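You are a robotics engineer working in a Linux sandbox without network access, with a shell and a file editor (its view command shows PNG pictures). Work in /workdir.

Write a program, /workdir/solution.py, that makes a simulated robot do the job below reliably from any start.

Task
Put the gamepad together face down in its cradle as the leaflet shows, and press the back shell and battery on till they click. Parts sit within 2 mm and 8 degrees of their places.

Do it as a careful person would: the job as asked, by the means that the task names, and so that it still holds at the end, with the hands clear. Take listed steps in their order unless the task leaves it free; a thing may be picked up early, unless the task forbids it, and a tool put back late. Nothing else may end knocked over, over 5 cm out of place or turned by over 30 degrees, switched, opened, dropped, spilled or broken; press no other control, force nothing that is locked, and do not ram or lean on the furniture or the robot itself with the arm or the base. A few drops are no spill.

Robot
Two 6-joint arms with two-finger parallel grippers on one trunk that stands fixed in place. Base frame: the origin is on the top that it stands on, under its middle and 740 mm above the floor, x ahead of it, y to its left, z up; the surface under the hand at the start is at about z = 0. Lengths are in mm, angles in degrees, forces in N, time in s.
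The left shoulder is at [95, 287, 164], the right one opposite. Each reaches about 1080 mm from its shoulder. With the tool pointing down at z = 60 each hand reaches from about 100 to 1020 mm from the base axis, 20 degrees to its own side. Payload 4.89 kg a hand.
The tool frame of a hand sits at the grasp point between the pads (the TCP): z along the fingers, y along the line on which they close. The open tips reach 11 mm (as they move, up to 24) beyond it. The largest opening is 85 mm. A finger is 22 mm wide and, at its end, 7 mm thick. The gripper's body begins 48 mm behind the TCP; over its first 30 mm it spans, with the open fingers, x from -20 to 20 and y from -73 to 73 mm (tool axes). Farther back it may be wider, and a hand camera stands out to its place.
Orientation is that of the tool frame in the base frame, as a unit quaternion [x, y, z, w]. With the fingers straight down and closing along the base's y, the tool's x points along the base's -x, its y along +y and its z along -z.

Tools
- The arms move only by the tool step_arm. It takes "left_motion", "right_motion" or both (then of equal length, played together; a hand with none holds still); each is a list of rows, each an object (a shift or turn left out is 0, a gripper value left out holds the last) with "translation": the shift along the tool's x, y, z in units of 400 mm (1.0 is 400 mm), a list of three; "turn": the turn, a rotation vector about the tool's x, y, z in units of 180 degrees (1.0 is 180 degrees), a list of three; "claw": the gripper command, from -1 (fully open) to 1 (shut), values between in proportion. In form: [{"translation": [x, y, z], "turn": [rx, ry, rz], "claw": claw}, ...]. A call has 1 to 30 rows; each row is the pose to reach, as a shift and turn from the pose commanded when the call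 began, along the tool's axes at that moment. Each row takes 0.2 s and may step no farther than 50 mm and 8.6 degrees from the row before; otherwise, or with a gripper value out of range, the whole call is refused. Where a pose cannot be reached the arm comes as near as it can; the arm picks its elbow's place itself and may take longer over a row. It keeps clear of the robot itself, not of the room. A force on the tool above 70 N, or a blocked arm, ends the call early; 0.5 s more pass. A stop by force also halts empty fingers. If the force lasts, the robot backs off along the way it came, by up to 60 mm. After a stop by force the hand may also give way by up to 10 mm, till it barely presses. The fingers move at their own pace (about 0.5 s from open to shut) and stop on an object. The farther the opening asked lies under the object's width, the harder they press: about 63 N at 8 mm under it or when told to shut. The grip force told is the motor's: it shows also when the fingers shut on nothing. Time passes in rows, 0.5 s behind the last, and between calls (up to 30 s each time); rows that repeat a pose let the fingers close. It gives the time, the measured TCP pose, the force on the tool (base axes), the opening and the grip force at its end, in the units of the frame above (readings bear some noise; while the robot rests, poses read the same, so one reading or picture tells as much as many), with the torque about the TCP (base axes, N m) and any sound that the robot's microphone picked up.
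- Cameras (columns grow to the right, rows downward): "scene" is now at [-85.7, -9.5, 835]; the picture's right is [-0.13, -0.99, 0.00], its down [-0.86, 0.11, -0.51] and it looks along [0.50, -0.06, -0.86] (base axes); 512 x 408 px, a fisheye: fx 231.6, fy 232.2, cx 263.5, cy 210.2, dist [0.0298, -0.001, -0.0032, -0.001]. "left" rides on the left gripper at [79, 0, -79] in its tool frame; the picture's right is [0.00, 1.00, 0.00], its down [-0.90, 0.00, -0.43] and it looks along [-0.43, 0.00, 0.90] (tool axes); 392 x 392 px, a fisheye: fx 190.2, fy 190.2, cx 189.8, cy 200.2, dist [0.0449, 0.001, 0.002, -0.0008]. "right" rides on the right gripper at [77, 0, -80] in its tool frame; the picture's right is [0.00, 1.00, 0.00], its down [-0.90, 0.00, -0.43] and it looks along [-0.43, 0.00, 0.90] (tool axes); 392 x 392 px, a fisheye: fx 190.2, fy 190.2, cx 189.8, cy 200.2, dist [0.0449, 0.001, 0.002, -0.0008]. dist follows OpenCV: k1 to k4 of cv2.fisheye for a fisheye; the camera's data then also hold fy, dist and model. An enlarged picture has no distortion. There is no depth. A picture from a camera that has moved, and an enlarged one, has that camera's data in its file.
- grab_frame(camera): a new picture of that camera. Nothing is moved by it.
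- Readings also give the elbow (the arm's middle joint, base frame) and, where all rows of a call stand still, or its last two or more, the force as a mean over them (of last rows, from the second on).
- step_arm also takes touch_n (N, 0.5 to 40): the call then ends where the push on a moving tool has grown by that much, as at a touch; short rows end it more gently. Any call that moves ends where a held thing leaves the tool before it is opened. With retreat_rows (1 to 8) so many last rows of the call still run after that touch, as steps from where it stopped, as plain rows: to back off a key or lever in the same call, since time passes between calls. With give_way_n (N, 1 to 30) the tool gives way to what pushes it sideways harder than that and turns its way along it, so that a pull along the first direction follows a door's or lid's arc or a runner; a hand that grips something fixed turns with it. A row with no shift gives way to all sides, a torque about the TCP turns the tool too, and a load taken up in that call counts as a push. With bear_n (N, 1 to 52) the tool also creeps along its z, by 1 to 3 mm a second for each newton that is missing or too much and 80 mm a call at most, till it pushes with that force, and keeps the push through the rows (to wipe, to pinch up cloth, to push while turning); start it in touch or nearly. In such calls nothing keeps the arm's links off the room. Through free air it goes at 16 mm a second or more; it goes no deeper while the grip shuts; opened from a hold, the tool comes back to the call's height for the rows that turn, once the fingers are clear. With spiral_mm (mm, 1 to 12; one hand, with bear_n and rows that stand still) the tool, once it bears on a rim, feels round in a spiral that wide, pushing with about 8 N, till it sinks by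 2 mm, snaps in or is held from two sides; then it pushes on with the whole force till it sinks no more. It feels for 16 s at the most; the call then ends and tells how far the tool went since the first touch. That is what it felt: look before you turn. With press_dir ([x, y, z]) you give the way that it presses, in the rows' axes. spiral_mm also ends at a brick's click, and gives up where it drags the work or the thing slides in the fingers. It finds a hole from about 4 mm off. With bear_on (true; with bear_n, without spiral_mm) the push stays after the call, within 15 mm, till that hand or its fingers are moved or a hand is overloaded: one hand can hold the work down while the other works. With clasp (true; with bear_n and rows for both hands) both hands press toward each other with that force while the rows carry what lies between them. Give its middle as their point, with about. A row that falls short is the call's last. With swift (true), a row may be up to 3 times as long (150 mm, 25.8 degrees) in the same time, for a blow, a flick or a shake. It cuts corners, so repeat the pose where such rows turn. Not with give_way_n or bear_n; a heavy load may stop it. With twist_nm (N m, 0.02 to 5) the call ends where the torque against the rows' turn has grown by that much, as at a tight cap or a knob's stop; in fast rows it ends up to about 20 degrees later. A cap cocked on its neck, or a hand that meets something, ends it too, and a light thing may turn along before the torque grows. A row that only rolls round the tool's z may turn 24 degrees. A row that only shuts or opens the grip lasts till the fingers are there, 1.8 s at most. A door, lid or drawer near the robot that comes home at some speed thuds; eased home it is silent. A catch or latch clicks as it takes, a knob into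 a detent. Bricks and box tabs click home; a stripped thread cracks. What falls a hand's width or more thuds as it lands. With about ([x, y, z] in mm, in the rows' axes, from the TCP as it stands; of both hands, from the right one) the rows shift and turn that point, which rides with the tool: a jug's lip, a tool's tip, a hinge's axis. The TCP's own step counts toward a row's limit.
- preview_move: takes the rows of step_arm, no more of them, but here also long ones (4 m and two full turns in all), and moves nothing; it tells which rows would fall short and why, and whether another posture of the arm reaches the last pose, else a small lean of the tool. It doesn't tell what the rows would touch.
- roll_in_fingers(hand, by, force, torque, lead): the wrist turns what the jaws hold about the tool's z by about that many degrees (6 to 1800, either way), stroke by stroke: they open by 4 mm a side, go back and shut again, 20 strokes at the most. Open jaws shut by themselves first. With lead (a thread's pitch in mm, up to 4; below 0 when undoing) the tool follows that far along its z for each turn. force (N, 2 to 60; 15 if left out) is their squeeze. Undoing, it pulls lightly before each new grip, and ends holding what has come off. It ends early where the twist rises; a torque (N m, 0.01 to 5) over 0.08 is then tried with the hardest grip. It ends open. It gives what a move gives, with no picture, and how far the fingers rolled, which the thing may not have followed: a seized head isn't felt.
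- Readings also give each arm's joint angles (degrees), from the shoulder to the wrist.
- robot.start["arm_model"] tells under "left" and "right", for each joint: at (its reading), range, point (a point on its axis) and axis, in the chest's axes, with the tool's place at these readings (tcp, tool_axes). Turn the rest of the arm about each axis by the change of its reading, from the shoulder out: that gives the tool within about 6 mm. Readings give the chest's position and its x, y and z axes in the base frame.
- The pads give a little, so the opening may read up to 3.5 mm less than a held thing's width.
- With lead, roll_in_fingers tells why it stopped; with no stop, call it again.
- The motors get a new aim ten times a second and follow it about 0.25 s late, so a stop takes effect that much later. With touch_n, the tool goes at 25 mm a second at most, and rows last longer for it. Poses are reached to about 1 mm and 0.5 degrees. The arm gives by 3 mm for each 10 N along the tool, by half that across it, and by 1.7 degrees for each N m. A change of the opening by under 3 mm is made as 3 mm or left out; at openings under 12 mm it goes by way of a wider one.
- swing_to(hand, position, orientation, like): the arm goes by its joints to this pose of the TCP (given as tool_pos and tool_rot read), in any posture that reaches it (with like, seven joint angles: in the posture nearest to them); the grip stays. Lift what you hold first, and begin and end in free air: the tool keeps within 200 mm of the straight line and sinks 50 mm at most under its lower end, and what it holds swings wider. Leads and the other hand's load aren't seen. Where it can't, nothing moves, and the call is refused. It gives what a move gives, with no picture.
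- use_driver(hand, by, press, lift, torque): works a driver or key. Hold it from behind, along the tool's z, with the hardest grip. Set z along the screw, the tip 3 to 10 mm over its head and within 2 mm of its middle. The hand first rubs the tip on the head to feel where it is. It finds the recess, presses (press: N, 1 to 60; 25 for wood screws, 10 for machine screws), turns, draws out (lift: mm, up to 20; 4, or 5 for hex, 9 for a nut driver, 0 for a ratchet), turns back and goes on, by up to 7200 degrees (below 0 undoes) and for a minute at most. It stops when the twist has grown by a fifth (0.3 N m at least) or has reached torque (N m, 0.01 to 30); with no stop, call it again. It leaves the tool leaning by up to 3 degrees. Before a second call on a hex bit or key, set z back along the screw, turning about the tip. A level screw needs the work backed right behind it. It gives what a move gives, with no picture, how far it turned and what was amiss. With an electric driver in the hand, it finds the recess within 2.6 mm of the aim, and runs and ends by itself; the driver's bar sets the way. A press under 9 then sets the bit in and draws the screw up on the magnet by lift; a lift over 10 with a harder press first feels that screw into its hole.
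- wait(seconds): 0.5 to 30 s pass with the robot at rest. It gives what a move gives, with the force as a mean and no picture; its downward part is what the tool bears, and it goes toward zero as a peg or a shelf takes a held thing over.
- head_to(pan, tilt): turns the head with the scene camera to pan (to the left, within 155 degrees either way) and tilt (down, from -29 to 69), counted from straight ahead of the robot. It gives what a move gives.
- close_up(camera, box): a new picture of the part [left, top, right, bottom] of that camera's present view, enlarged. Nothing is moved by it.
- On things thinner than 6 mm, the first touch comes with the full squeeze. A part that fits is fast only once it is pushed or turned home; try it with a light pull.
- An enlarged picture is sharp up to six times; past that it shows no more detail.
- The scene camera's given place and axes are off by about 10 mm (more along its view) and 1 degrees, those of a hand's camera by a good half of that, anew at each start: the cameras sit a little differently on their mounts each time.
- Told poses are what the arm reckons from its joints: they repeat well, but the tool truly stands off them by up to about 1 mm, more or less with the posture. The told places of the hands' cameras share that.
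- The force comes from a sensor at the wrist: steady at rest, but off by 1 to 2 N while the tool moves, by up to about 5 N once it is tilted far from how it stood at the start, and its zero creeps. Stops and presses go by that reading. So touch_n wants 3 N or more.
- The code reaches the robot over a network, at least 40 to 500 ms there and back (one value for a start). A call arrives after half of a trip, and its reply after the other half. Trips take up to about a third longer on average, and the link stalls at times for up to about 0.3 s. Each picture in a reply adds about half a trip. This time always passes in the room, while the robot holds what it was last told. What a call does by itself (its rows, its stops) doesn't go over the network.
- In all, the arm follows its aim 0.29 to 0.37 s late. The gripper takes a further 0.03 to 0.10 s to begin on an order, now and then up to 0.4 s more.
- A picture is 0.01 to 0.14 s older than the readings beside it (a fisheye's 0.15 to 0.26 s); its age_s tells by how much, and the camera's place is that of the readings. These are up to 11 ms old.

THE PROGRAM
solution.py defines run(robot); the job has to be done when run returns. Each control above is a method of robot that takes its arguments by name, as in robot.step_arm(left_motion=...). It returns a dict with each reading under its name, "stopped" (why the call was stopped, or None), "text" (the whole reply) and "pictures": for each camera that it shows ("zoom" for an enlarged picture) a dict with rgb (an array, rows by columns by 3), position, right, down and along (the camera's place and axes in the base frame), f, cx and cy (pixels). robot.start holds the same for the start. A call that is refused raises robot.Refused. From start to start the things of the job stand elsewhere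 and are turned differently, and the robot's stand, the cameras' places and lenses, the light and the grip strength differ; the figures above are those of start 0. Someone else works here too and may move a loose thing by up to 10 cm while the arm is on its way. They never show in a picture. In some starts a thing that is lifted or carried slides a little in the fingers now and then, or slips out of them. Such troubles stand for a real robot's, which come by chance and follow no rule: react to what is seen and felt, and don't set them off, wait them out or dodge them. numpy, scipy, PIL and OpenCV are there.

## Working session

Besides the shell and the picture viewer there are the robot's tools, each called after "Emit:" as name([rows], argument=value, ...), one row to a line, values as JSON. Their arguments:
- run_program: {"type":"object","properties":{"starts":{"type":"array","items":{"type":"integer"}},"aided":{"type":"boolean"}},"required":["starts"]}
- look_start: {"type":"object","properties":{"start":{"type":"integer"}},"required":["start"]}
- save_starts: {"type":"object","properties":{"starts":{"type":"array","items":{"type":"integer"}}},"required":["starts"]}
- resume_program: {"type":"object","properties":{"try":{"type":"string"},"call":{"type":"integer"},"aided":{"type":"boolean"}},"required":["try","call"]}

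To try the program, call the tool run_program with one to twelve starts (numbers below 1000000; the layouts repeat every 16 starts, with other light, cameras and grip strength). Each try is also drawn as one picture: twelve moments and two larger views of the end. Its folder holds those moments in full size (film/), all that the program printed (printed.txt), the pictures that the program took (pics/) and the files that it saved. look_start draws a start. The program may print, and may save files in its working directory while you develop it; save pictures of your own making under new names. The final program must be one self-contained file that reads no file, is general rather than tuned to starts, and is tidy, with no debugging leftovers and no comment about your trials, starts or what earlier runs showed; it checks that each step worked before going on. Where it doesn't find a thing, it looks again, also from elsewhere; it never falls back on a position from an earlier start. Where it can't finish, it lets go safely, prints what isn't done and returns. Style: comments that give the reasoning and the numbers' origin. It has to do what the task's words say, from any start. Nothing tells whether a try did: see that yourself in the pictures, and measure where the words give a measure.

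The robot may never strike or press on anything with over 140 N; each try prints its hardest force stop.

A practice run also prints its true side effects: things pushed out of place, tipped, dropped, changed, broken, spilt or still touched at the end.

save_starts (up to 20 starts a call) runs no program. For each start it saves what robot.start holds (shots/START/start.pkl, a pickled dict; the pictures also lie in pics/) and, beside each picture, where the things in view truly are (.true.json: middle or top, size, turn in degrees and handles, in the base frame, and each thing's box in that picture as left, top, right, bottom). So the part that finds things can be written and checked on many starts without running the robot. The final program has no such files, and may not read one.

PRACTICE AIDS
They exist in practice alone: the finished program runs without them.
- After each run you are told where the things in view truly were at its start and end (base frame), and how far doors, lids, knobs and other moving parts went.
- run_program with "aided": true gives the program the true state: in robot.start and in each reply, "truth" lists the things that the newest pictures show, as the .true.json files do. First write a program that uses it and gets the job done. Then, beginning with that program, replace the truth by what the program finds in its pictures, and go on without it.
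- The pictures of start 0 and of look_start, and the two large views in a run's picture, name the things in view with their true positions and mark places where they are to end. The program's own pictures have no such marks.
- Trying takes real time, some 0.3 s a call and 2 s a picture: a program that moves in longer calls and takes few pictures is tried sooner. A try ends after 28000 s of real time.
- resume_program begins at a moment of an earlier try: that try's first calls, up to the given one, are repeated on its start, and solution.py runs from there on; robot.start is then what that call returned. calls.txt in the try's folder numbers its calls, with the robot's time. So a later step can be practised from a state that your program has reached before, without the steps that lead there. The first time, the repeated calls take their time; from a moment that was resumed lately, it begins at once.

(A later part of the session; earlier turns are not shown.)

```bash
cd /workdir && cat src/d_arm.py
```

```text
# ---------------------------------------------------------------------------
# The arms
# ---------------------------------------------------------------------------

DOWN = np.diag([-1.0, 1.0, -1.0])    # fingers down, closing along y, camera on the robot's side
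ROW_MM, ROW_DEG = 40.0, 7.5          # under step_arm's limits of 50 mm and 8.6 degrees a row
HOVER_Z = 85.0                       # TCP height that keeps the finger tips over all that lies on the table
TRAVEL_Z = 110.0                     # TCP height that clears everything on the table but the leaflet
OVER_ALL_Z = 350.0                   # and one that clears the leaflet too, beside which the hand may start
POLE_ROOM = 230.0                    # from this x on, the hand can turn without meeting the robot's pole
FOOT_ROOM = 250.0                    # nearer to the arm's foot, the raised hand gets caught beside its shoulder
OPEN_PLACE = np.array([340.0, 0.0, 250.0])    # ahead of the pole and clear of both arms' feet
TOUCH_N = 3.0                        # the least touch that the wrist's sensor tells from its own wander
AIMED_POINT = 11 * Z                 # the arm is steered by the open finger tips: turning about them is exact
CAMERA_AT = np.array([77.0, 0.0, -80.0])     # a hand camera's nominal place in tool axes,
CAMERA_LEAN = 25.5                           # and its lean toward the fingers


class Failed(Exception):
    """A step that could not be done."""


class Lost(Failed):
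    """A part that no search has found, so that trying again is of no use."""


# A picture or a pose that fits nothing may also leave a computation without an answer.
MISHAPS = (Failed, ArithmeticError, LookupError, TypeError, ValueError, cv2.error)


def tool_rotation(yaw, pitch=0.0):
    """Fingers down, turned by yaw; with pitch > 0 the camera's side is raised."""
    return rot(Z, yaw) @ rot(Y, pitch) @ DOWN


def yaw_and_lean(R):
    """Splits a tool rotation into a turn about the vertical and the lean that remains."""
    lean = turn_onto(-Z, R[:, 2])
    yaw = heading((lean.T @ R @ DOWN)[:, 0])
    return yaw, rotvec(rot(Z, -yaw) @ R @ DOWN)


def straight(start, end, step=ROW_MM):
    """Poses on the straight way to end, at most one row apart."""
    turn = rotvec(end[:3, :3] @ start[:3, :3].T)
    shift = end[:3, 3] - start[:3, 3]
    count = int(np.ceil(max(np.linalg.norm(shift) / step, np.linalg.norm(turn) / ROW_DEG, 1)))
    return [pose(start[:3, 3] + shift * k / count, rot(turn * k / count) @ start[:3, :3])
            for k in range(1, count + 1)]


def through(*poses):
    """The rows from the first pose through the others."""
    return [T for a, b in zip(poses, poses[1:]) if not np.allclose(a, b, atol=1e-3) for T in straight(a, b)]


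def clear_of_pole(T):
    """Whether the hand's corners keep off the robot's pole, which is 30 mm in radius over its foot."""
    corners = apply(T, [[0, 0, 0], [0, 60, -60], [0, -60, -60], [100, 0, -95], [-60, 0, -100], [0, 0, -160]])
    return np.linalg.norm(corners[:, :2], axis=1).min() > 45


class Chain:
    """An arm's kinematics, from the joint axes that the robot tells."""

    def __init__(self, model, chest):
        turning = [k for k, axis in enumerate(model['axis']) if np.any(axis)]
        self.turning = turning
        self.zero = np.array(model['at'], float)[turning]
        self.limits = np.array(model['range'], float)[turning]
        self.points = apply(chest, model['point'])[turning]
        self.axes = unit(np.array(model['axis'])[turning] @ chest[:3, :3].T)
        axes = Rotation.from_matrix(np.array(model['tool_axes']).T).as_matrix()
        self.tool = chest @ pose(model['tcp'], axes)
        self.base = self.points[0] * [1, 1, 0]

    def forward(self, joints):
        """The tool's pose, and each joint's point and axis."""
        T, points, axes = np.eye(4), np.empty((6, 3)), np.empty((6, 3))
        for k in range(6):
            points[k], axes[k] = apply(T, self.points[k]), T[:3, :3] @ self.axes[k]
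            R = cv2.Rodrigues(self.axes[k] * np.radians(joints[k] - self.zero[k]))[0]
            T = T @ pose(self.points[k] - R @ self.points[k], R)
        return T @ self.tool, points, axes

    def solve(self, target, joints):
        """The joints, near the given ones, that reach the target, with their points; else None."""
        for _ in range(12):
            T, points, axes = self.forward(joints)
            turn = cv2.Rodrigues(target[:3, :3] @ T[:3, :3].T)[0].ravel()
            error = np.r_[target[:3, 3] - T[:3, 3], 200 * turn]
            if np.abs(error).max() < 1.0:
                inside = (joints > self.limits[:, 0] + 2) & (joints < self.limits[:, 1] - 2)
                return (joints, points) if inside.all() else None
            jacobian = np.vstack([np.cross(axes, T[:3, 3] - points).T, 200 * axes.T])
            step = np.degrees(np.linalg.solve(jacobian.T @ jacobian + np.eye(6), jacobian.T @ error))
            joints = joints + step * min(1.0, 25 / np.abs(step).max())
        return None


class Rig:
    """The robot with its latest readings, and what is known of the room."""

    def __init__(self, robot):
        self.robot = robot
        self.reading = robot.start
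        self.snaps = 0            # how often a catch has been heard to take
        self.wall_y = -540.0      # until the cradle is found: a wall may stand this near the right arm's foot
        self.left, self.right = Arm(self, 'left'), Arm(self, 'right')

    def call(self, tool, **arguments):
        try:
            reply = getattr(self.robot, tool)(**arguments)
        except self.robot.Refused as refusal:
            raise Failed('%s was refused: %s' % (tool, refusal)) from refusal
        if 'left_tool_pos' in reply:
            self.reading = reply
        heard = reply['text'].partition('heard:')[2]
        if heard: note('HEARD', heard)
        self.snaps += 'snap' in heard or 'click' in heard
        return reply


class Arm:
    def __init__(self, rig, side):
        self.rig, self.side = rig, side
        start = rig.robot.start
        chest = pose(start['chest position'], np.array(start['chest axes'], float).T)
        self.chain = Chain(start['arm_model'][side], chest)
        self.lens = start['pictures'][side]
        self.mount = pose(CAMERA_AT, rot(Y, -CAMERA_LEAN) @ rot(Z, 90))
        self.told_offsets = []
        self.correction = np.eye(4)
        self.white = np.full(3, 200.0)
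        self.aim = self.pose    # the commanded pose, from which a call's rows are counted
        self.came_by = []

    @property
    def force(self):
        return np.array(self.read('force'), float)

    def read(self, name):
        return self.rig.reading[self.side + '_' + name]

    @property
    def pose(self):
        return pose(self.read('tool_pos'), Rotation.from_quat(self.read('tool_rot')).as_matrix())

    @property
    def joints(self):
        return np.array(self.read('joint angles'), float)[self.chain.turning]

    @property
    def opening(self):
        return float(self.read('grip_width'))

    # Planning

    def trace(self, poses, joints=None):
        """The joints at the end of these poses; None if one is out of reach or too near the room."""
        least = 0.0
        if joints is None:
            # An arm that already stands nearer than it should may move, as long as it comes no nearer.
            joints = self.joints
            least = np.minimum(self.margins(self.pose, self.chain.forward(joints)[1]) - 5, 0)
        for T in poses:
            solved = self.chain.solve(T, joints)
            if solved is None:
                return None
            joints, margins = solved[0], self.margins(T, solved[1])
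            if (margins < least).any():
                return None
            least = np.clip(margins - 5, least, 0)
        return joints

    def can_stand(self, T):
        """Whether some posture like the present one reaches T, clear of the room."""
        yaw, lean = yaw_and_lean(T[:3, :3])
        here = self.pose
        swing = wrap(heading(T[:3, 3] - self.chain.base) - heading(here[:3, 3] - self.chain.base))
        guess = self.joints + np.r_[swing, 0, 0, 0, 0, swing - yaw + yaw_and_lean(here[:3, :3])[0]]
        guess[5] = wrap(guess[5])
        return self.trace([T], guess) is not None

    def margins(self, T, points):
        """How much room the hand at T and the joints at these points have to spare from the table, the wall and the leaflet."""
        # The joints' housings are 60 mm in radius; 25 mm more are kept free.
        links = np.vstack([points[2:], points[2] + points[1] - points[0]])
        hand = apply(T, [[0, 0, 0], [0, 60, -60], [0, -60, -60], CAMERA_AT, [0, 0, -160]])
        margins = [points[2:, 2].min() - 100, links[:, 1].min() - self.rig.wall_y - 85, hand[:, 1].min() - self.rig.wall_y - 50]
        # The leaflet leans back from about x = 500 on the table to x = 645 at its top, 265 mm up.
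        # Up there a light knock would topple it, so 45 mm more are kept free.
        for spots, radius in ((hand, np.array([15, 12, 12, 30, 50])), (points[3:], 70)):
            margins.append((np.maximum(spots[:, 2] - 290, 500 + 0.37 * spots[:, 2] - spots[:, 0]) - radius).min())
        return np.array(margins)

    def sweep(self, start, end, whole_turns):
        """Poses on an arc round the arm's foot, so that the hand never cuts close to it."""
        a, b = start[:3, 3] - self.chain.base, end[:3, 3] - self.chain.base
        (yaw_a, lean_a), (yaw_b, lean_b) = yaw_and_lean(start[:3, :3]), yaw_and_lean(end[:3, :3])
        first = np.r_[np.hypot(*a[:2]), heading(a), a[2], yaw_a, lean_a]
        change = np.r_[np.hypot(*b[:2]), heading(b), b[2], yaw_b, lean_b] - first
        change[3] = wrap(change[3]) + 360 * whole_turns
        way = np.linalg.norm([change[0], np.radians(change[1]) * (first[0] + max(change[0], 0)), change[2]])
        count = int(np.ceil(max(way / ROW_MM, np.linalg.norm(change[3:]) / ROW_DEG, 1)))
        steps = first + np.arange(1, count + 1)[:, None] / count * change
        return [pose(self.chain.base + rot(Z, s[1]) @ [s[0], 0, s[2]], rot(Z, s[3]) @ rot(s[4:]) @ DOWN)
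                for s in steps]

    def routes(self, start, end, height):
        """Ways from start to end: up, over and down, with the hand turning either way round.

        Beside the robot's pole the hand has no room to turn, so there it may first go straight out ahead.
        """
        detours = (False, True) if min(start[0, 3], end[0, 3]) < POLE_ROOM else (False,)
        for lift in (0, 70, 160):
            over_start, over_end = (shifted(T, Z * max(0, height + lift - T[2, 3])) for T in (start, end))
            for detour in detours:
                out, back = (shifted(T, X * detour * max(0, POLE_ROOM - T[0, 3])) for T in (over_start, over_end))
                for whole_turns in (0, 1, -1):
                    yield (through(start, over_start, out) + self.sweep(out, back, whole_turns)
                           + through(back, over_end, end))

    def plan(self, end, then=(), opening=None, height=TRAVEL_Z):
        """A way to end that the arm can go, and from which it can go on through the poses of then."""
        here, onward = self.pose, through(end, *then)
        # Where the arm would meet the robot's body, it may first step toward the open, or go back the way that it came.
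        aside = shifted(here, 80 * unit((OPEN_PLACE - here[:3, 3]) * [1, 1, 0]) + 15 * Z)
        back = [shifted(T, Z * max(0, min(height, here[2, 3] + 10 * k) - T[2, 3])) for k, T in enumerate(self.came_by[::-1])]
        for lead in ([here], [here, aside], [here] + back):
            routes = (through(*lead) + route for route in self.routes(lead[-1], end, height))
            routes = (route for route in routes if all(map(clear_of_pole, route)) and self.trace(route + onward) is not None)
            for route in itertools.islice(routes, 3 if len(lead) == 1 else 1):
                # A preview takes 30 rows, but long ones.
                rows = route[::-int(np.ceil(len(route) / (30 - len(then))))][::-1] + list(then)
                blocked = self.first_blocked(rows, opening)
                if blocked is None:
                    return route
                if blocked >= len(rows) - len(then):
                    return None
        return None

    def first_blocked(self, poses, opening=None):
        """Asks the robot at which of these poses, counted from 0, it would first meet itself or its stand; else None."""
        reply = self.rig.call('preview_move', **{self.side + '_motion': self.rows(poses, opening)})
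        found = re.search(r'fall short\D*(\d+)', reply['text'])
        return found and int(found.group(1)) - 1

    # Moving

    def rows(self, poses, opening=None):
        back, turn, rows = inv(self.aim), np.zeros(3), []
        for T in poses:
            # Past half a turn, the rotation vector has to go on growing rather than flip.
            short = rotvec((back @ T)[:3, :3])
            turn = min(short, short - 360 * unit(short), key=lambda v: np.linalg.norm(v - turn))
            rows.append({'translation': ((back @ T)[:3, 3] / 400).tolist(), 'turn': (turn / 180).tolist()})
        if opening is not None:
            for row in rows:
                row['claw'] = float(np.clip(1 - opening / 42.5, -1, 1))
        return rows

    def play(self, poses, opening=None, **options):
        """Goes through the poses; gives the reason if the robot stopped early."""
        while poses:
            # A call holds 30 rows, and a row's turn is counted from the call's start.
            count = 20 if len(poses) > 24 else len(poses)
            stopped = self.rig.call('step_arm', **{self.side + '_motion': self.rows(poses[:count], opening)}, **options)['stopped']
            reached, aim = self.pose, poses[count - 1]
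            if stopped and 'as was asked' not in stopped: note('STOP', stopped[:150], shown(reached))
            if stopped and "row's line" in stopped:
                aim = min(np.linspace(self.aim, aim, 200), key=lambda T: distance(T, reached))
            # After a press, a stop by force or a row that fell short, the command is where the tool stands.
            kept = 'bear_n' not in options and distance(aim, reached) < 2.5 and turn_between(aim, reached) < 1.5
            self.aim = aim if kept else reached
            if stopped:
                return stopped
            poses = poses[count:]
        return None

    def anchor(self):
        """Makes the commanded pose the measured one, so that the next short moves end as near their aims as can be."""
        self.aim = self.pose
        self.rig.call('swing_to', hand=self.side, position=self.read('tool_pos'), orientation=self.read('tool_rot'),
                      like=self.read('joint angles'))

    def poise(self, T, point, lean):
        """Goes to T. Poses are reached to half a millimetre each way; for this point (in tool axes), a slight lean makes that up."""
        self.move(T, step=8)
        self.anchor()
        pivot = apply(self.aim, AIMED_POINT)
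        lever, miss = apply(self.aim, point) - pivot, apply(T, point) - apply(self.aim, point)
        turn = np.degrees(np.cross(lever, miss - Z * (miss @ lever) / lever[2]) / (lever @ lever))
        self.move(nudged(self.aim, pivot, np.r_[0, 0, 0, unit(turn) * min(np.linalg.norm(turn), lean)]))

    def follow(self, poses, opening=None):
        """Goes through the poses in free air, and comes to rest so that a picture is of that place."""
        stopped = self.play(poses + poses[-1:] * 2, opening)
        if stopped:
            raise Failed(stopped)
        if np.linalg.norm(self.pose[:3, 3] - poses[-1][:3, 3]) > 8:
            raise Failed('the %s arm fell short of its aim' % self.side)

    def go(self, route, opening=None):
        self.came_by = route[-25:]
        self.follow(route, opening)

    def move(self, end, opening=None, step=ROW_MM):
        self.follow(straight(self.aim, end, step), opening)

    def travel(self, end, opening=None, height=TRAVEL_Z):
        route = self.plan(end, opening=opening, height=height)
        if route is None:
            raise Failed('no way for the %s arm' % self.side)
        self.go(route, opening)

    def touch_down(self, point, yaws, leeway):
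        """Sets the shut finger tips on something whose top is within leeway of the point, in the first yaw that serves."""
        for yaw in yaws:
            over, under = (pose(point + Z * (tip_depth(0) + rise), tool_rotation(yaw)) for rise in (leeway + 2, -leeway))
            route = self.can_stand(over) and self.plan(over, [under, shifted(over, 45 * Z)], 0, HOVER_Z)
            if route:
                self.go(route, 0)
                if not self.play(straight(over, under, 0.8) + [under], touch_n=TOUCH_N):
                    raise Failed('the fingers found nothing to touch')
                return
        raise Failed('no way for the %s arm' % self.side)

    def lift_off(self):
        """Rises after a press, which leaves the commanded pose as deep as the arm gave (up to 16 mm)."""
        self.play(straight(self.aim, shifted(self.aim, 45 * Z), 10) + [shifted(self.aim, 45 * Z)] * 2)
        self.anchor()
        self.move(self.aim, 45)

    def feel_height(self, point, yaws, leeway):
        self.touch_down(point, yaws, leeway)
        height = self.pose[2, 3] - tip_depth(0)
        self.move(shifted(self.aim, 40 * Z), 40)
        return height

    # The hand's camera

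    def told_camera(self, data):
        axes = Rotation.from_matrix(np.stack([data['right'], data['down'], data['along']], 1)).as_matrix()
        return pose(data['position'], axes)

    def picture(self, data):
        """The picture with its camera's true pose.

        The told camera pose is finer than the told tool pose, but stands off it by a fixed shift.
        """
        told = self.told_camera(data)
        self.told_offsets.append(told[:3, 3] - apply(self.pose, CAMERA_AT))
        told = shifted(told, -np.mean(self.told_offsets, 0))
        picture = Picture(data, told @ self.correction)
        picture.told, picture.white = told, self.white
        picture.tool, picture.opening = told @ inv(self.mount), self.opening
        return picture

    def grab(self):
        return self.picture(self.rig.call('grab_frame', camera=self.side)['pictures'][self.side])

    def zoom(self, points, margin=5.0):
        """An enlarged picture that holds these points, with a margin (mm) round them."""
        wide = Picture(self.lens, self.pose @ self.mount @ self.correction)
        points = np.atleast_2d(points)
        pixels = wide.project(points)
        size = np.array(wide.rgb.shape[1::-1])
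        # Past six times an enlarged picture shows no more detail.
        half = np.ptp(pixels, axis=0).max() / 2 + margin * wide.f[0] / np.linalg.norm(points.mean(0) - wide.eye)
        half = np.clip(half, size.min() / 12, size.min() / 2 - 1)
        centre = np.clip((pixels.min(0) + pixels.max(0)) / 2, half, size - half)
        box = [int(round(v)) for v in (*(centre - half), *(centre + half))]
        return self.picture(self.rig.call('close_up', camera=self.side, box=box)['pictures']['zoom'])

    def viewpoints(self, target, eye, yaws=None):
        """Tool poses with the camera at eye and the target well in view, those with the least turning first."""
        present = yaw_and_lean(self.pose[:3, :3])[0]
        found = []
        for yaw in (present + np.arange(-150, 181, 30) if yaws is None else yaws):
            for pitch in (0, 15, -15, 30, 45):
                R = tool_rotation(yaw, pitch)
                view = Picture(self.lens, pose(eye - R @ CAMERA_AT, R) @ self.mount)
                view.tool, view.opening = view.camera @ inv(self.mount), self.opening
                off_axis = angle_between(target - eye, view.camera[:3, 2])
                ring = target + np.c_[circle(0, 0, 22)[::4], np.zeros(9)]
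                roomy = view.tool[2, 3] > HOVER_Z and np.linalg.norm((view.tool[:3, 3] - self.chain.base)[:2]) > FOOT_ROOM
                if off_axis < 38 and roomy and not view.behind_hand(ring).any():
                    found.append((abs(wrap(yaw - present)) + abs(pitch) + off_axis ** 2 / 30, view.tool))
        return [T for _, T in sorted(found, key=lambda pair: pair[0])]

    def look_from(self, target, eye, yaws=None):
        """Takes the camera to eye, facing the target. Tells whether the arm could get there."""
        tried = 0
        for T in self.viewpoints(target, eye, yaws):
            if self.can_stand(T):
                route = self.plan(T, height=HOVER_Z)
                if route:
                    self.go(route)
                    return True
                tried += 1
                if tried == 4:
                    break
        return False

    def withdraw(self):
        """Takes the hand well clear of the work."""
        here = self.pose
        for end in (pose(OPEN_PLACE, tool_rotation(0)), pose(OPEN_PLACE, here[:3, :3]), shifted(here, 80 * Z)):
            route = self.plan(end)
            if route:
                return self.go(route)
        raise Failed('no way for the %s arm' % self.side)

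    def park(self):
        """Swings the arm round its foot to behind the robot, where its elbow and shoulder are out of the way."""
        outward = 1 if self.side == 'left' else -1
        for azimuth, height in itertools.product((140 * outward, 120 * outward, 95 * outward), (400, OVER_ALL_Z)):
            route = self.plan(pose(self.chain.base + rot(Z, azimuth) @ [400, 0, height], tool_rotation(azimuth)), height=height)
            if route:
                return self.go(route)
        raise Failed('no way for the %s arm' % self.side)
```

```bash
cd /workdir && cat src/e_bench.py
```

```text
# ---------------------------------------------------------------------------
# The bench: the cradle, the cameras' true places, and where the parts lie
# ---------------------------------------------------------------------------

def spot_cradle(picture):
    """A rough pose of the cradle: the blue frame of its size that the picture shows in front of the leaflet."""
    low, cell = np.array([100.0, -450.0]), 2.0
    image, shown = from_above(picture, low, (480, 450), BOARD_TOP + 15, cell)
    r, g, b = np.moveaxis(image.astype(float) + 10, -1, 0)
    blue = cv2.morphologyEx((shown & (b > 1.3 * r) & (b > 1.1 * g)).astype(np.uint8), cv2.MORPH_CLOSE, np.ones((3, 3)))
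    for contour in cv2.findContours(blue, cv2.RETR_EXTERNAL, cv2.CHAIN_APPROX_NONE)[0]:
        corners = cv2.boxPoints(cv2.minAreaRect(contour))[:, ::-1] * cell + low
        short, long = sorted([corners[1] - corners[0], corners[2] - corners[1]], key=np.linalg.norm)
        if 80 < np.linalg.norm(short) < 125 and 150 < np.linalg.norm(long) < 205:
            return flat(*corners.mean(0), BOARD_TOP, wrap(heading(long) + 90, 180))
    return None


def find_cradle(rig):
    arm = rig.right
    for x, y in ((380, 0), (380, -130), (380, 130), (300, 0)):
        route = arm.plan(pose((x, y, 260), tool_rotation(0, 10)), opening=85, height=OVER_ALL_Z)
        if not route:
            continue
        arm.go(route, 85)
        T = spot_cradle(arm.grab())
        if T is not None:
            picture = arm.zoom(apply(T, CRADLE.corners), 30)
            guesses = [T @ flat(0, 0, 0, turn + side) for turn in (-6, -3, 0, 3, 6) for side in (0, 180)]
            return search_pose([picture], CRADLE, guesses, grid_of(20, 2, (-16, -8, 0, 8, 16)), 3.0)[0].T
    raise Failed('the cradle is not to be seen')


def calibrate(arm, T):
    """Learns the hand camera's true place from views of the cradle, whose pose it gives."""
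    middle = apply(T, CRADLE.middle)
    pictures, correction = [], np.eye(4)
    for yaw, azimuth, tilt in ((0, 180, 25), (0, 0, 15), (-60, 60, 25), (60, 270, 30), (120, 250, 20), (180, 0, 30), (180, 120, 15)):
        if not arm.look_from(middle, middle + 215 * bearing(azimuth, tilt), [yaw]):
            continue
        picture = arm.zoom(apply(T, CRADLE.corners), 10)
        # Seen from each place by itself, the cradle gives the camera's place there.
        picture.camera = picture.told @ correction
        seen = search_pose([picture], CRADLE, [T], grid_of(14, 1.5, (-12, -6, 0, 6, 12)), 2.0)[0]
        seen = fit_pose([picture], CRADLE, seen.T)
        if seen.support > 0.22:
            pictures.append((picture, inv(seen.T) @ picture.camera))
            correction, T = reconcile(pictures, T)
    if len(pictures) < 4:
        raise Failed('the %s camera could not be calibrated' % arm.side)
    # Pictures hardly tell how far the camera sits behind the finger tips; a touch on the cradle's floor does.
    floor = apply(T, [10, 0, CRADLE_FLOOR])
    yaw = yaw_and_lean(arm.pose[:3, :3])[0]
    correction, T = reconcile(pictures, T, arm.feel_height(floor, yaw + np.array([0, -40, 40, -80, 80]), 7) - CRADLE_FLOOR)
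    arm.correction, T = fit_camera([picture for picture, _ in pictures], CRADLE, T, correction)
    return T


def reconcile(pictures, T, felt=None):
    """The camera's correction and the cradle's pose that best agree with where each view put the camera."""
    def misses(x):
        correction, place = pose(x[:3], rot(x[3:6])), flat(*x[6:])
        offs = [apply(picture.told @ correction @ inv(seen), CRADLE.corners[:8]) - apply(place, CRADLE.corners[:8])
                for picture, seen in pictures]
        # The mounts are told to be some 6 mm and 0.6 degrees off.
        return np.r_[np.ravel(offs), x[:3] / 6, x[3:6] / 0.6, (x[8] - BOARD_TOP) / 3 if felt is None else (x[8] - felt) / 0.01]

    x = least_squares(misses, np.r_[np.zeros(6), T[:3, 3], heading(T[:3, 0])]).x
    return pose(x[:3], rot(x[3:6])), flat(*x[6:])


def table_white(pictures):
    """The colour that the camera gives to the pale table and shells: the brighter of the greyish pixels."""
    pixels = np.vstack([picture.rgb.reshape(-1, 3) for picture in pictures]).astype(float)
    pixels = pixels[(pixels.max(1) < 250) & (pixels.min(1) > 0.6 * pixels.max(1))]
    return np.median(pixels[pixels.sum(1) >= np.percentile(pixels.sum(1), 60)], 0)


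class Terrain:
    """The heights of the things round a place."""

    CELL, HALF = 0.5, 180.0

    def __init__(self, centre, things):
        self.low = np.asarray(centre[:2]) - self.HALF
        self.height = np.zeros((int(2 * self.HALF / self.CELL),) * 2, np.float32)
        slices = []
        for solid, T in things:
            # What overhangs, like the pole's plate, is no ground.
            for outline, z0, z1, holes in (prism for prism in solid.prisms if prism[1] < 80):
                for z in [z1] if tilt_of(T) < 3 else np.linspace(z0, z1, int(z1 - z0) + 2):
                    slices.append([apply(T, np.c_[contour, np.full(len(contour), z)]) for contour in [outline, *holes]])
        for contours in sorted(slices, key=lambda contours: contours[0][:, 2].max()):
            cells = [np.round((c[:, 1::-1] - self.low[::-1]) / self.CELL * 8).astype(np.int32) for c in contours]
            cv2.fillPoly(self.height, cells, float(contours[0][:, 2].max()), shift=3)

    def cells(self, points):
        cells = np.clip((points[..., :2] - self.low) / self.CELL + 0.5, 0, len(self.height) - 1).astype(np.int32)
        return cells[..., 0], cells[..., 1]

    def at(self, points):
        return self.height[self.cells(points)]

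    def raised(self, points):
        """A copy in which the ground reaches up to these points."""
        other = copy.copy(self)
        other.height = self.height.copy()
        np.maximum.at(other.height, self.cells(points), points[:, 2])
        return other

    def widened(self, margin, higher=0.0):
        other = copy.copy(self)
        size = 2 * int(round(margin / self.CELL)) + 1
        other.height = cv2.dilate(self.height, cv2.getStructuringElement(cv2.MORPH_ELLIPSE, (size, size))) + higher
        return other

    def gaps(self, poses, points):
        """For each pose, how far these points of the posed thing stay over the ground."""
        world = points @ np.swapaxes(poses[:, :3, :3], 1, 2) + poses[:, None, :3, 3]
        return (world[..., 2] - self.at(world)).min(1)


class Sighting:
    """A part's pose, and points in the things that stand round it."""

    def __init__(self, T, clutter):
        self.T, self.clutter = T, clutter


class Bench:
    """What stands where, and the search for the parts."""

    # The middles of the survey's views from the kit board's middle, and the sides from which they
    # are first taken: the board's edges then hide nothing that lies against them.
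    SURVEY = ((25, -220, 90), (25, 10, 180), (25, 240, 90), (-225, 240, 270), (-225, 10, 90), (-225, -220, 90))
    POLE = Solid([(circle(0, 0, 49), 0, 50), (circle(0, 0, 34), 50, 500), (rectangle(-40, 78, -36, 36), 85, 110)], 20.0, 5.0)
    FOOT = Solid([(circle(0, 0, 90), 0, 25), (circle(0, 0, 68), 25, 240)], 20.0, 5.0)
    TUB = Solid([(rectangle(-122, 62, 351, 540), 0, 50)], 20.0, 5.0)    # the rag tub beside the kit board

    def __init__(self, rig):
        self.arm = rig.right
        rough = find_cradle(rig)
        rig.wall_y = rough[1, 3] - 630    # the side wall stands 330 mm from the kit board's end
        self.cradle = calibrate(self.arm, rough)
        self.board = self.cradle @ flat(65, 0, -BOARD_TOP)
        self.posts = [(self.POLE, np.eye(4)), (self.TUB, self.board)]
        self.posts += [(self.FOOT, pose(arm.chain.base)) for arm in (rig.left, rig.right)]
        self.nest = flat(0, 0, 13)                   # the face shell's pose on the cradle's ledge,
        self.shell = self.cradle @ self.nest         # and in the base frame as the arm last saw it
        self.fitted = []                             # solids in the gamepad so far, in the face shell's frame
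        self.surveys, self.views, self.vacated, self.leads, self.passed_over = 0, [], [], {}, {}

    def gamepad(self):
        return [(solid, self.shell @ T) for solid, T in self.fitted]

    def kit(self):
        return [(BOARD, self.board), (STANDS, self.board), (CRADLE, self.cradle)] + self.gamepad()

    def things(self):
        return self.kit() + self.posts

    def near(self, point, reach=60.0):
        """The known things that may hide something at this point."""
        return [(solid, T) for solid, T in self.things()
                if np.linalg.norm(apply(T, solid.middle) - point) < solid.radius + reach]

    def in_sight(self, eye, target):
        ring = target + np.c_[circle(0, 0, 10)[::6], np.zeros(6)]
        return not any(solid.hides(apply(inv(T), ring), apply(inv(T), eye)).any() for solid, T in self.posts)

    def survey(self):
        """Looks over the whole work place, each time from other sides."""
        shots = []
        for x, y, side in self.SURVEY:
            centre = apply(self.board, [x, y, 5])
            sides = [side + 120 * self.surveys + turn for turn in (0, 180, 90, 270)]
            if any(self.arm.look_from(centre, centre + 340 * bearing(side, 22)) for side in sides):
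                shots.append((self.arm.zoom(centre + np.c_[rectangle(-130, 130, -130, 130), np.zeros(4)]), centre))
        if not self.surveys:
            self.arm.white[:] = table_white([picture for picture, _ in shots[:3]])
        self.views = [Overhead(picture, centre, 150, self.board) for picture, centre in shots]
        self.surveys += 1
        self.vacated, self.leads = [], {}
        keep('survey', self)

    def likely_spots(self, kind):
        """Where the survey shows something like this part, the most like it first."""
        # At first the cradle is passed over; later a part may have fallen into it.
        known = self.posts + self.vacated + (self.kit()[1:] if self.surveys < 2 else [(STANDS, self.board)] + self.gamepad()[1:])
        blur, leads = (2.0 if kind.small else 3.5), []
        for view in self.views:
            for spot in view.spots(kind, known):
                x, y, _ = apply(inv(self.board), [*spot, 0])
                if x < 170 and abs(y) < 365:
                    level = BOARD_TOP * (abs(x) < 130 and abs(y) < 300) + 0.7 * kind.stand
                    guesses = [lying_at(kind.solid, R, spot, level) for roll in kind.rolls for R in kind.attitudes(roll)]
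                    shifts = grid_of(14 if kind.small else 35, blur)
                    rough = search_pose([view.source], kind.solid, guesses, shifts, blur, colours=kind.colours)[0]
                    fit = fit_pose([view.source], kind.solid, rough.T, LYING, (3.0, 2.0, 1.0, 0.6))
                    middle = apply(fit.T, kind.solid.middle)
                    # What shows beyond the board's far edge is mostly the leaflet's print.
                    doubted = x > 145 or any(np.linalg.norm((middle - other)[:2]) < 12 for other in self.passed_over.get(kind, ()))
                    leads.append((judged([view.source], kind, fit).score + view.stands_alone(kind, fit.T) - 0.3 * doubted, middle))
        return spread([middle for _, middle in sorted(leads, key=lambda lead: -lead[0])], 14)

    def find(self, kind, last_seen=None):
        """Finds a loose part of this kind: where it was last seen, else by the survey, else by new ones."""
        sighting = self.examine(kind, last_seen) if last_seen is not None else None
        for search, tries in enumerate((5, 6, 8, 8, 8)):
            if sighting:
                break
            if search or not self.views or last_seen is not None:
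                self.survey()
            # In the end, the spots that were passed over get a second look, from other sides.
            if search == 3:
                self.passed_over[kind] = []
            if kind not in self.leads:
                self.leads[kind] = self.likely_spots(kind)
            leads = self.leads[kind]
            while leads and tries and not sighting:
                spot = leads.pop(0)
                if all(np.linalg.norm((apply(T, solid.middle) - spot)[:2]) > 10 for solid, T in self.vacated):
                    sighting, tries = self.examine(kind, spot), tries - 1
                    self.passed_over.setdefault(kind, []).extend([] if sighting else [spot])
        if not sighting:
            raise Lost('the %s is not to be found' % kind.name)
        self.vacated.append((kind.solid, sighting.T))
        return sighting

    def look_round(self, spot, distance, margin):
        """Pictures of the spot from three sides."""
        inward = heading(apply(self.board, [-20, -50, 0]) - spot) + 25 * (self.surveys % 3 - 1)
        pictures = []
        for side in (-80, 0, 80, 180, 130, -130, 40, -40):
            eyes = [spot + distance * bearing(inward + side, tilt) for tilt in (32, 15)]
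            if any(self.in_sight(eye, spot) and self.arm.look_from(spot, eye) for eye in eyes):
                pictures.append(self.arm.zoom(spot, margin))
                if len(pictures) == 3:
                    break
        return pictures

    def examine(self, kind, spot):
        """Looks closely whether a loose part of this kind lies at the spot."""
        radius = kind.solid.radius
        pictures = self.look_round(spot, 195 if kind.small else 260, radius + 28)
        if len(pictures) < 2:
            return None
        heights = Terrain(spot, self.things()).at(spot + grid_of(radius + 12, 2)).round()
        levels, counts = np.unique(heights[heights < 48], return_counts=True)
        levels = list(levels[counts > 0.04 * len(heights)][:4]) or [0.0]
        uneven = len(levels) > 1
        levels += [BOARD_TOP + kind.stand] * (kind.stand > 0)
        others = self.near(spot)
        fit = recognise(pictures, kind, spot, 14, levels, others)
        if np.linalg.norm((apply(fit.T, kind.solid.middle) - spot)[:2]) > 12:
            # From the search's rim a fit may slide onto the part's outline without finding its turn.
            spot = apply(fit.T, kind.solid.middle)
            fit = max(fit, recognise(pictures, kind, spot, 8, levels, others), key=lambda fit: fit.score)
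        if fit.share < 0.55 and (uneven or fit.inside > 0.4):
            fit = max(fit, recognise(pictures, kind, spot, 14, levels, others, leaning=True), key=lambda fit: fit.score)
        note('examine', kind.name, spot.round(), '->', shown(fit.T), 'support %.2f inside %.2f score %.2f' % (fit.support, fit.inside, fit.score))
        keep('examine', self, pictures, kind, spot, fit.T)
        fit.T = kind.upright(fit.T)
        if kind is PAD and not shows_pills(pictures, fit.T):
            fit.T = fit.T @ pose((0, 0, 2.9), rot(X, 180))
        if not self.convincing(pictures, kind, fit, others):
            return None
        return Sighting(shifted(fit.T, -Z * (self.hovering(kind, fit.T) or 0)), self.clutter(pictures, kind, fit.T))

    def hovering(self, kind, T):
        """How far a part that rests on the table or the kit board seems to be over it; None if it rests on something else."""
        gaps = apply(T, kind.solid.corners)[:, 2].min() - self.board[2, 3] - np.array([0, BOARD_TOP])
        return next((gap for gap in gaps if abs(gap) < 2.5), None)

    def convincing(self, pictures, kind, fit, others):
        """Whether the fit shows a loose part of this kind, and not one that is much like it."""
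        middle = apply(fit.T, kind.solid.middle)
        # The arm's error differs from view to view, so each picture may shift the part a little.
        # Something unknown may stand before the part in one of them, so the best two count.
        share = np.mean(sorted(refit([picture], kind.solid, fit.T, doubt(0.3, 0.3), others).share for picture in pictures)[-2:])
        core = apply(fit.T, (kind.solid.middle + kind.solid.points) / 2)
        sunk = np.any([solid.contains(apply(inv(T), core)) for solid, T in self.things()], 0).mean()
        note('  share %.2f sunk %.2f' % (share, sunk))
        # Heights are seen to about a millimetre: a fit that dips deeper into the board or the table is of something flatter.
        points = apply(inv(self.board) @ fit.T, kind.solid.points)
        dip = (BOARD_TOP * (np.abs(points[:, :2]) < BOARD.high[:2] - 2).all(1) - points[:, 2]).max()
        if share < 0.46 or fit.inside < 0.4 or sunk > 0.5 or dip > 2.2:
            return False
        if any(solid is kind.solid and np.linalg.norm(apply(T, solid.middle) - middle) < 5 for solid, T in self.gamepad()):
            return False
        if kind.solid is BUTTON and max(BUTTONS.values(), key=lambda other: colour_match(pictures, other, fit.T)[0]) is not kind:
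            return False
        rivals = {MOTOR: [BUTTONS['white']], BUTTONS['white']: [MOTOR], STRIP: [MOTOR]}.get(kind, [])
        level = apply(fit.T, kind.solid.corners)[:, 2].min()
        return all(recognise(pictures, rival, middle, 8, [level], others).support < fit.support for rival in rivals)

    def clutter(self, pictures, kind, T):
        """Points round a part at which every picture shows something other than the ground or the part."""
        middle = apply(T, kind.solid.middle)
        reach = int(kind.solid.radius + 35)
        ground = BOARD_TOP * (np.abs(apply(inv(self.board), middle)[:2]) < [130, 300]).all()
        points = middle * [1, 1, 0] + grid_of(reach, 1, ground + np.array([4, 9, 14, 19]))
        filled, empty = np.zeros(len(points), int), np.zeros(len(points), bool)
        for picture in pictures:
            view = Overhead(picture, middle, reach + 15, self.board)
            cells = view.cells(points)
            telling, foreign = view.without(view.shown, [(kind.solid, T)])[cells], view.foreign[cells]
            filled += telling & foreign
            empty |= telling & ~foreign
        return points[(filled >= 2) & ~empty] + 2 * Z

    def cleared(self):
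        """The parts that have been taken since the survey and have left no bars or post behind."""
        return [(solid, T) for solid, T in self.vacated if solid not in (FACE.solid, PAD.solid, CIRCUIT.solid)]

    def loose_things(self):
        """Points over what the survey shows to lie about, as high as the tallest part."""
        cells = np.vstack([view.low + np.argwhere(view.without(view.foreign, self.cleared() + self.kit()[1:])) for view in self.views])
        return np.c_[cells, np.full(len(cells), self.cradle[2, 3] + 18)]

    def free_spots(self, kind):
        """Places on the kit board with room to set the part down, first those that the arm reaches from all sides."""
        spots = apply(self.board, [[x, y, BOARD_TOP] for x in range(-90, 91, 15) for y in range(-90, 256, 15)])
        room = np.full(len(spots), np.inf)
        for view in self.views:
            taken = view.without(view.odd, self.cleared())
            away = cv2.distanceTransform((~taken).astype(np.uint8), cv2.DIST_L2, 3)[view.cells(spots)]
            room = np.where(view.inside(view.project(spots)), np.minimum(room, away), room)
        room = np.minimum(np.nan_to_num(room, posinf=0), max(50, kind.solid.radius))
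        merit = room - 0.03 * np.linalg.norm((spots - OPEN_PLACE)[:, :2], axis=1)
        return spread(spots[np.argsort(-merit)], 35)[:4]
```

```bash
cd /workdir && cat src/f_grasp.py src/z_run.py
```

```text
# ---------------------------------------------------------------------------
# Choosing a grip that suits both where a part lies and where it is to go
# ---------------------------------------------------------------------------

PICK_GAPE = 7.0      # how much wider than the part the fingers come down on it,
RELEASE_GAPE = 3.5   # and how much wider they open in the shell, where there is little room
STANDOFF = 40.0      # from this far back along the fingers the hand looks once more and goes in
MAX_LEAN = 72.0      # beyond this lean the hand's back would meet the table


def box_skin(low, high, spacing):
    axes = [np.linspace(a, b, int(np.ceil((b - a) / spacing)) + 1) for a, b in zip(low, high)]
    points = np.stack(np.meshgrid(*axes), -1).reshape(-1, 3)
    return points[((points == low) | (points == high)).any(1)]


@functools.lru_cache(maxsize=None)
def hand_skin(narrow, wide):
    """Points on the hand while its opening goes from narrow to wide: dense on the finger tips."""
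    points = [box_skin(low, high, 14) for low, high in BODY_BOXES]
    for opening in (narrow, wide):
        for low, high in finger_boxes(opening):
            points.append(box_skin(low, high, 7 if high[2] > -40 else 12))
            if high[2] > 0:
                points.append(box_skin(np.r_[low[:2], high[2] - 4], high, 2))
    return np.vstack(points)


class Grasp:
    """A way to hold a part: the tool's pose in the part's frame."""

    def __init__(self, T, width, cost=0.0, rough=False):
        self.T, self.width, self.cost, self.rough = T, width, cost, rough


def grasps_of(kind, angles):
    """Grips at each of the part's pinches, with the hand turned by these angles about the line of closing."""
    sides = (0, 180) if kind.spins % 2 else (0,)
    for pinch, angle, side in itertools.product(kind.pinches, angles, sides):
        height = np.ptp(pinch.patch[:, 2])
        # Only a finger's corner gets a hold on a stub that is less than 3 mm high.
        if pinch.stub and height < 3 and abs(angle) < 15:
            continue
        R = rot(Y, angle) @ rot(Z, side) @ DOWN
        patch, tip = pinch.patch @ R, tip_depth(pinch.width - 1)
        wider = apply(inv(pinch.frame), kind.solid.points)
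        wider = wider[np.abs(wider[:, 1]) > pinch.width / 2 + 0.6] @ R
        depths, clearance = ([height + 0.4], -0.7) if pinch.stub else (kind.depths, 0.8)
        for depth, offset in itertools.product(depths, pinch.offsets):
            origin = np.array([patch[:, 0].mean() + offset, 0, patch[:, 2].min() + depth - tip])
            spots = patch - origin
            held = spots[(np.abs(spots[:, 0]) < 10) & (spots[:, 2] <= tip)]
            in_the_way = (np.abs(wider[:, 0] - origin[0]) < 12) & (wider[:, 2] - origin[2] < tip + clearance)
            if len(held) < 9 or np.ptp(held, axis=0).max() < 1.5 or in_the_way.any():
                continue
            # A deep hold in the pads' middle is the surest.
            cost = pinch.cost + 9 / min(depth, 7) + 0.05 * offset ** 2 + 0.2 * (1 - len(held) / len(patch))
            yield Grasp(pinch.frame @ pose(R @ origin, R), pinch.width, cost)


def rough_grasps(kind, T):
    """Grips on whatever stands out of a part as it lies at T. The squeeze may turn it, so they only serve to move it."""
    middle = apply(T, kind.solid.middle)
    points = apply(T, kind.solid.points) - middle
    tilts = [rot(Y, pitch) for pitch in (0, -20, 20, -40, 40, -55)] + [rot(X, roll) for roll in (-28, -14, 14, 28)]
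    for yaw, tilt in itertools.product(range(0, 360, 15), tilts):
        R = tool_rotation(yaw) @ tilt
        x, y, z = (points @ R).T
        for offset, depth in itertools.product((0, -3, 3, -6, 6), (3.5, 5, 7, 9, 11.5)):
            tip = z[np.abs(x - offset) < 11].min() + depth
            between, shallower = ((np.abs(x - offset) < 11) & (z < tip - less) for less in (0, 1.5))
            width = np.ptp(y[between])
            # A wedge would be squeezed out downward, and contacts at a pad's edge or askew would spin it out.
            sides = [np.c_[x, z][between & (np.abs(y - end) < 0.5) & (np.abs(x - offset) < 8)]
                     for end in (y[between].min(), y[between].max())]
            if width < 3.5 or np.ptp(y[shallower]) < width - 1.2 or not all(map(len, sides)):
                continue
            askew = np.linalg.norm(sides[0][:, None] - sides[1], axis=2).min() / width
            hold = tip - max(side[:, 1].min() for side in sides)
            if askew < 0.5:
                origin = [offset, y[between].min() + width / 2, tip - tip_depth(width - 1)]
                cost = 9 / np.clip(hold, 1, 7) + 6 * askew + 0.05 * max(np.abs(side[:, 0] - offset).min() for side in sides) ** 2
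                yield Grasp(inv(T) @ pose(middle + R @ origin, R), round(width), cost, rough=True)


def leans(poses):
    return np.degrees(np.arccos(np.clip(-poses[:, 2, 2], -1, 1)))


def lifts(ground, tools, width):
    """How far over these poses the tool has to stay for the opening fingers to touch nothing."""
    return np.maximum(0.5 - ground.gaps(tools, hand_skin(width, width + RELEASE_GAPE)), 0)


class Goal:
    """Poses that a part may be put in, the ground there, and how far over them the part may be let go."""

    def __init__(self, poses, terrain, drop, costs=0.0):
        self.poses, self.drop, self.costs = np.array(poses), drop, np.broadcast_to(costs, len(poses))
        self.tight, self.roomy = terrain.widened(0.5), terrain.widened(1.5)

    def options(self, grasp):
        """The tool's poses that put the part there in this grip, with their costs, the cheapest first."""
        tools = self.poses @ grasp.T
        k = np.nonzero(leans(tools) < MAX_LEAN)[0]
        needed = lifts(self.tight, tools[k], grasp.width)
        k, needed = k[needed <= self.drop], needed[needed <= self.drop]
        ample = np.minimum(lifts(self.roomy, tools[k], grasp.width), 8)
        costs = self.costs[k] + 0.07 * leans(tools[k]) + 0.25 * (needed + ample)
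        return [(costs[n], tools[k[n]]) for n in np.argsort(costs)]


class Transfer:
    """A grip with the tool's poses for taking the part and for putting it down, and the room under the fingers at the first."""

    def __init__(self, cost, grasp, take, room, puts):
        self.cost, self.grasp, self.take, self.room, self.puts = cost, grasp, take, room, puts


def transfers(kind, sighting, terrain, goal, present, rough=False):
    """The ways to bring the part to the goal in one grip, the best first."""
    places = np.array([sighting.T @ S for S in kind.symmetries[:1 if rough else None]])
    hard, soft = terrain.widened(1.5), terrain.raised(sighting.clutter).widened(3.0)
    level = tilt_of(sighting.T) < 5 and all(min(tilt_of(T), 180 - tilt_of(T)) < 5 for T in goal.poses)
    found = []
    angles = (0, -8, 8, -16, 16, -26, 26) if level else range(-180, 180, 10)
    for grasp in rough_grasps(kind, sighting.T) if rough else grasps_of(kind, angles):
        tools = places @ grasp.T
        # The line of closing has to be near level for both fingers to clear the ground.
        tools = tools[(leans(tools) < MAX_LEAN) & (np.abs(tools[:, 2, 1]) < 0.6)]
        skin = hand_skin(grasp.width, grasp.width + PICK_GAPE)
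        if not len(tools) or leans(goal.poses @ grasp.T).min() >= MAX_LEAN:
            continue
        rooms = hard.gaps(tools, skin)
        tools, rooms = tools[rooms > -0.3], rooms[rooms > -0.3]
        puts = goal.options(grasp) if len(tools) else []
        for tool, room, gap in zip(tools, rooms, soft.gaps(tools, skin) if puts else ()):
            turn = np.linalg.norm(rotvec(tool[:3, :3] @ present[:3, :3].T))
            # Grips in which the fingers may graze the ground come after all others.
            cost = (grasp.cost + puts[0][0] + 0.04 * leans(tool[None])[0] + np.clip(2 - gap, 0, 5) + turn / 600
                    + 10 * (room < 0.8))
            found.append(Transfer(cost, grasp, tool, room, [T for _, T in puts]))
    return sorted(found, key=lambda transfer: transfer.cost)


def rolled(*angles):
    """The attitudes of a part that is turned about its y by these angles, either way."""
    return [rot(Y, sign * angle) for angle in angles for sign in ((1, -1) if angle else (1,))]


def roomier(kind, sighting, terrain):
    """The least shift and turn about its middle that gives the fingers room to take the part from above; else None."""
    T, solid = sighting.T, kind.solid
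    middle, width, closing = apply(T, solid.middle), kind.pinches[0].width, (T @ kind.pinches[0].frame)[:3, 1]
    grip = pose(np.r_[middle[:2], apply(T, solid.corners)[:, 2].max() - 6 + tip_depth(width)], tool_rotation(heading(closing) - 90))
    fingers = hand_skin(width, width + PICK_GAPE)
    fingers, core = fingers[fingers[:, 2] > -75], solid.middle + 0.85 * (solid.corners - solid.middle)
    moves = sorted((np.r_[shift, 0, 0, turn] for shift in grid_of(28, 4) for turn in range(-90, 91, 15)),
                   key=lambda move: np.linalg.norm(move[:3]) + abs(move[5]) / 5)
    terrain = terrain.raised(sighting.clutter)
    for margin in (7.0, 4.0):
        ground = terrain.widened(margin)
        for move in moves:
            if np.linalg.norm(move[:3]) >= 4 and ground.gaps(nudged(grip, middle, move)[None], fingers)[0] > 0:
                if terrain.gaps(np.array(dragged(T, middle, move)), core).min() > -1:
                    return move
    return None


def dragged(T, pivot, move):
    """The poses of a drag: the shift comes first, to make room for the turn."""
    return [nudged(T, pivot, np.r_[move[:3] * min(1, 2.5 * k), move[3:] * k]) for k in np.linspace(0, 1, 19)[1:]]


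# ---------------------------------------------------------------------------
# The job
# ---------------------------------------------------------------------------

# The leaflet's steps in their order, each part with its seat in the face shell's frame: the seats are
# the shell's holes, rings, slots and pins. The outer button goes first, as it has the least room.
STEPS = [(FACE, flat(0, 0, 0)),
         (BUTTONS['green'], flat(6, 60.5, -2.6)), (BUTTONS['white'], flat(18, 0, -2.6)),
         (BUTTONS['orange'], flat(18.5, 48, -2.6)), (BUTTONS['blue'], flat(6, 35.5, -2.6)),
         (BUTTONS['pink'], flat(-6.5, 48, -2.6)),
         (STRIP, flat(-3, 0, -2.5)), (CROSS, flat(6, -48, -2.6)),
         (MOTOR, flat(-26.3, 52.8, 2.5)), (MOTOR, flat(-26.3, -52.8, 2.5)),
         (KEY, flat(37, 39.75, 2.5)), (KEY, flat(37, -39.75, 2.5)),
         (PAD, flat(6, 48, 10.4)), (PAD, flat(6, -48, 10.4)),
         (CIRCUIT, flat(8, 0, 15)), (BACK, flat(0, 0, 10.2)), (BATTERY, flat(12, 0, 24.4))]


def run(robot):
    np.set_printoptions(suppress=True, precision=2); note('start')
    rig, fitter, done = Rig(robot), None, 0
    try:
        # The right arm does all the work, so the left one goes out of its way.
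        rig.left.park()
        fitter = Fitter(rig)
        for kind, seat in STEPS:
            if kind in (PAD, CIRCUIT, BACK) and kind is not STEPS[done - 1][0]:
                fitter.refit_strays(STEPS[:done])
            fitter.fit(kind, seat)
            done += 1
        print('The gamepad is put together; the back shell and the battery have clicked.')
    except MISHAPS as trouble:
        note('FAILED', _tb.format_exc())
        print('Stopped: %s. Not done: %s.' % (trouble, ', '.join(kind.name for kind, _ in STEPS[done:])))
    try:
        if fitter:
            fitter.let_go_safely()
        rig.right.withdraw()
    except MISHAPS as trouble:
        print('The hand could not withdraw: %s.' % trouble)
    note('END', rig.reading['t'])
```

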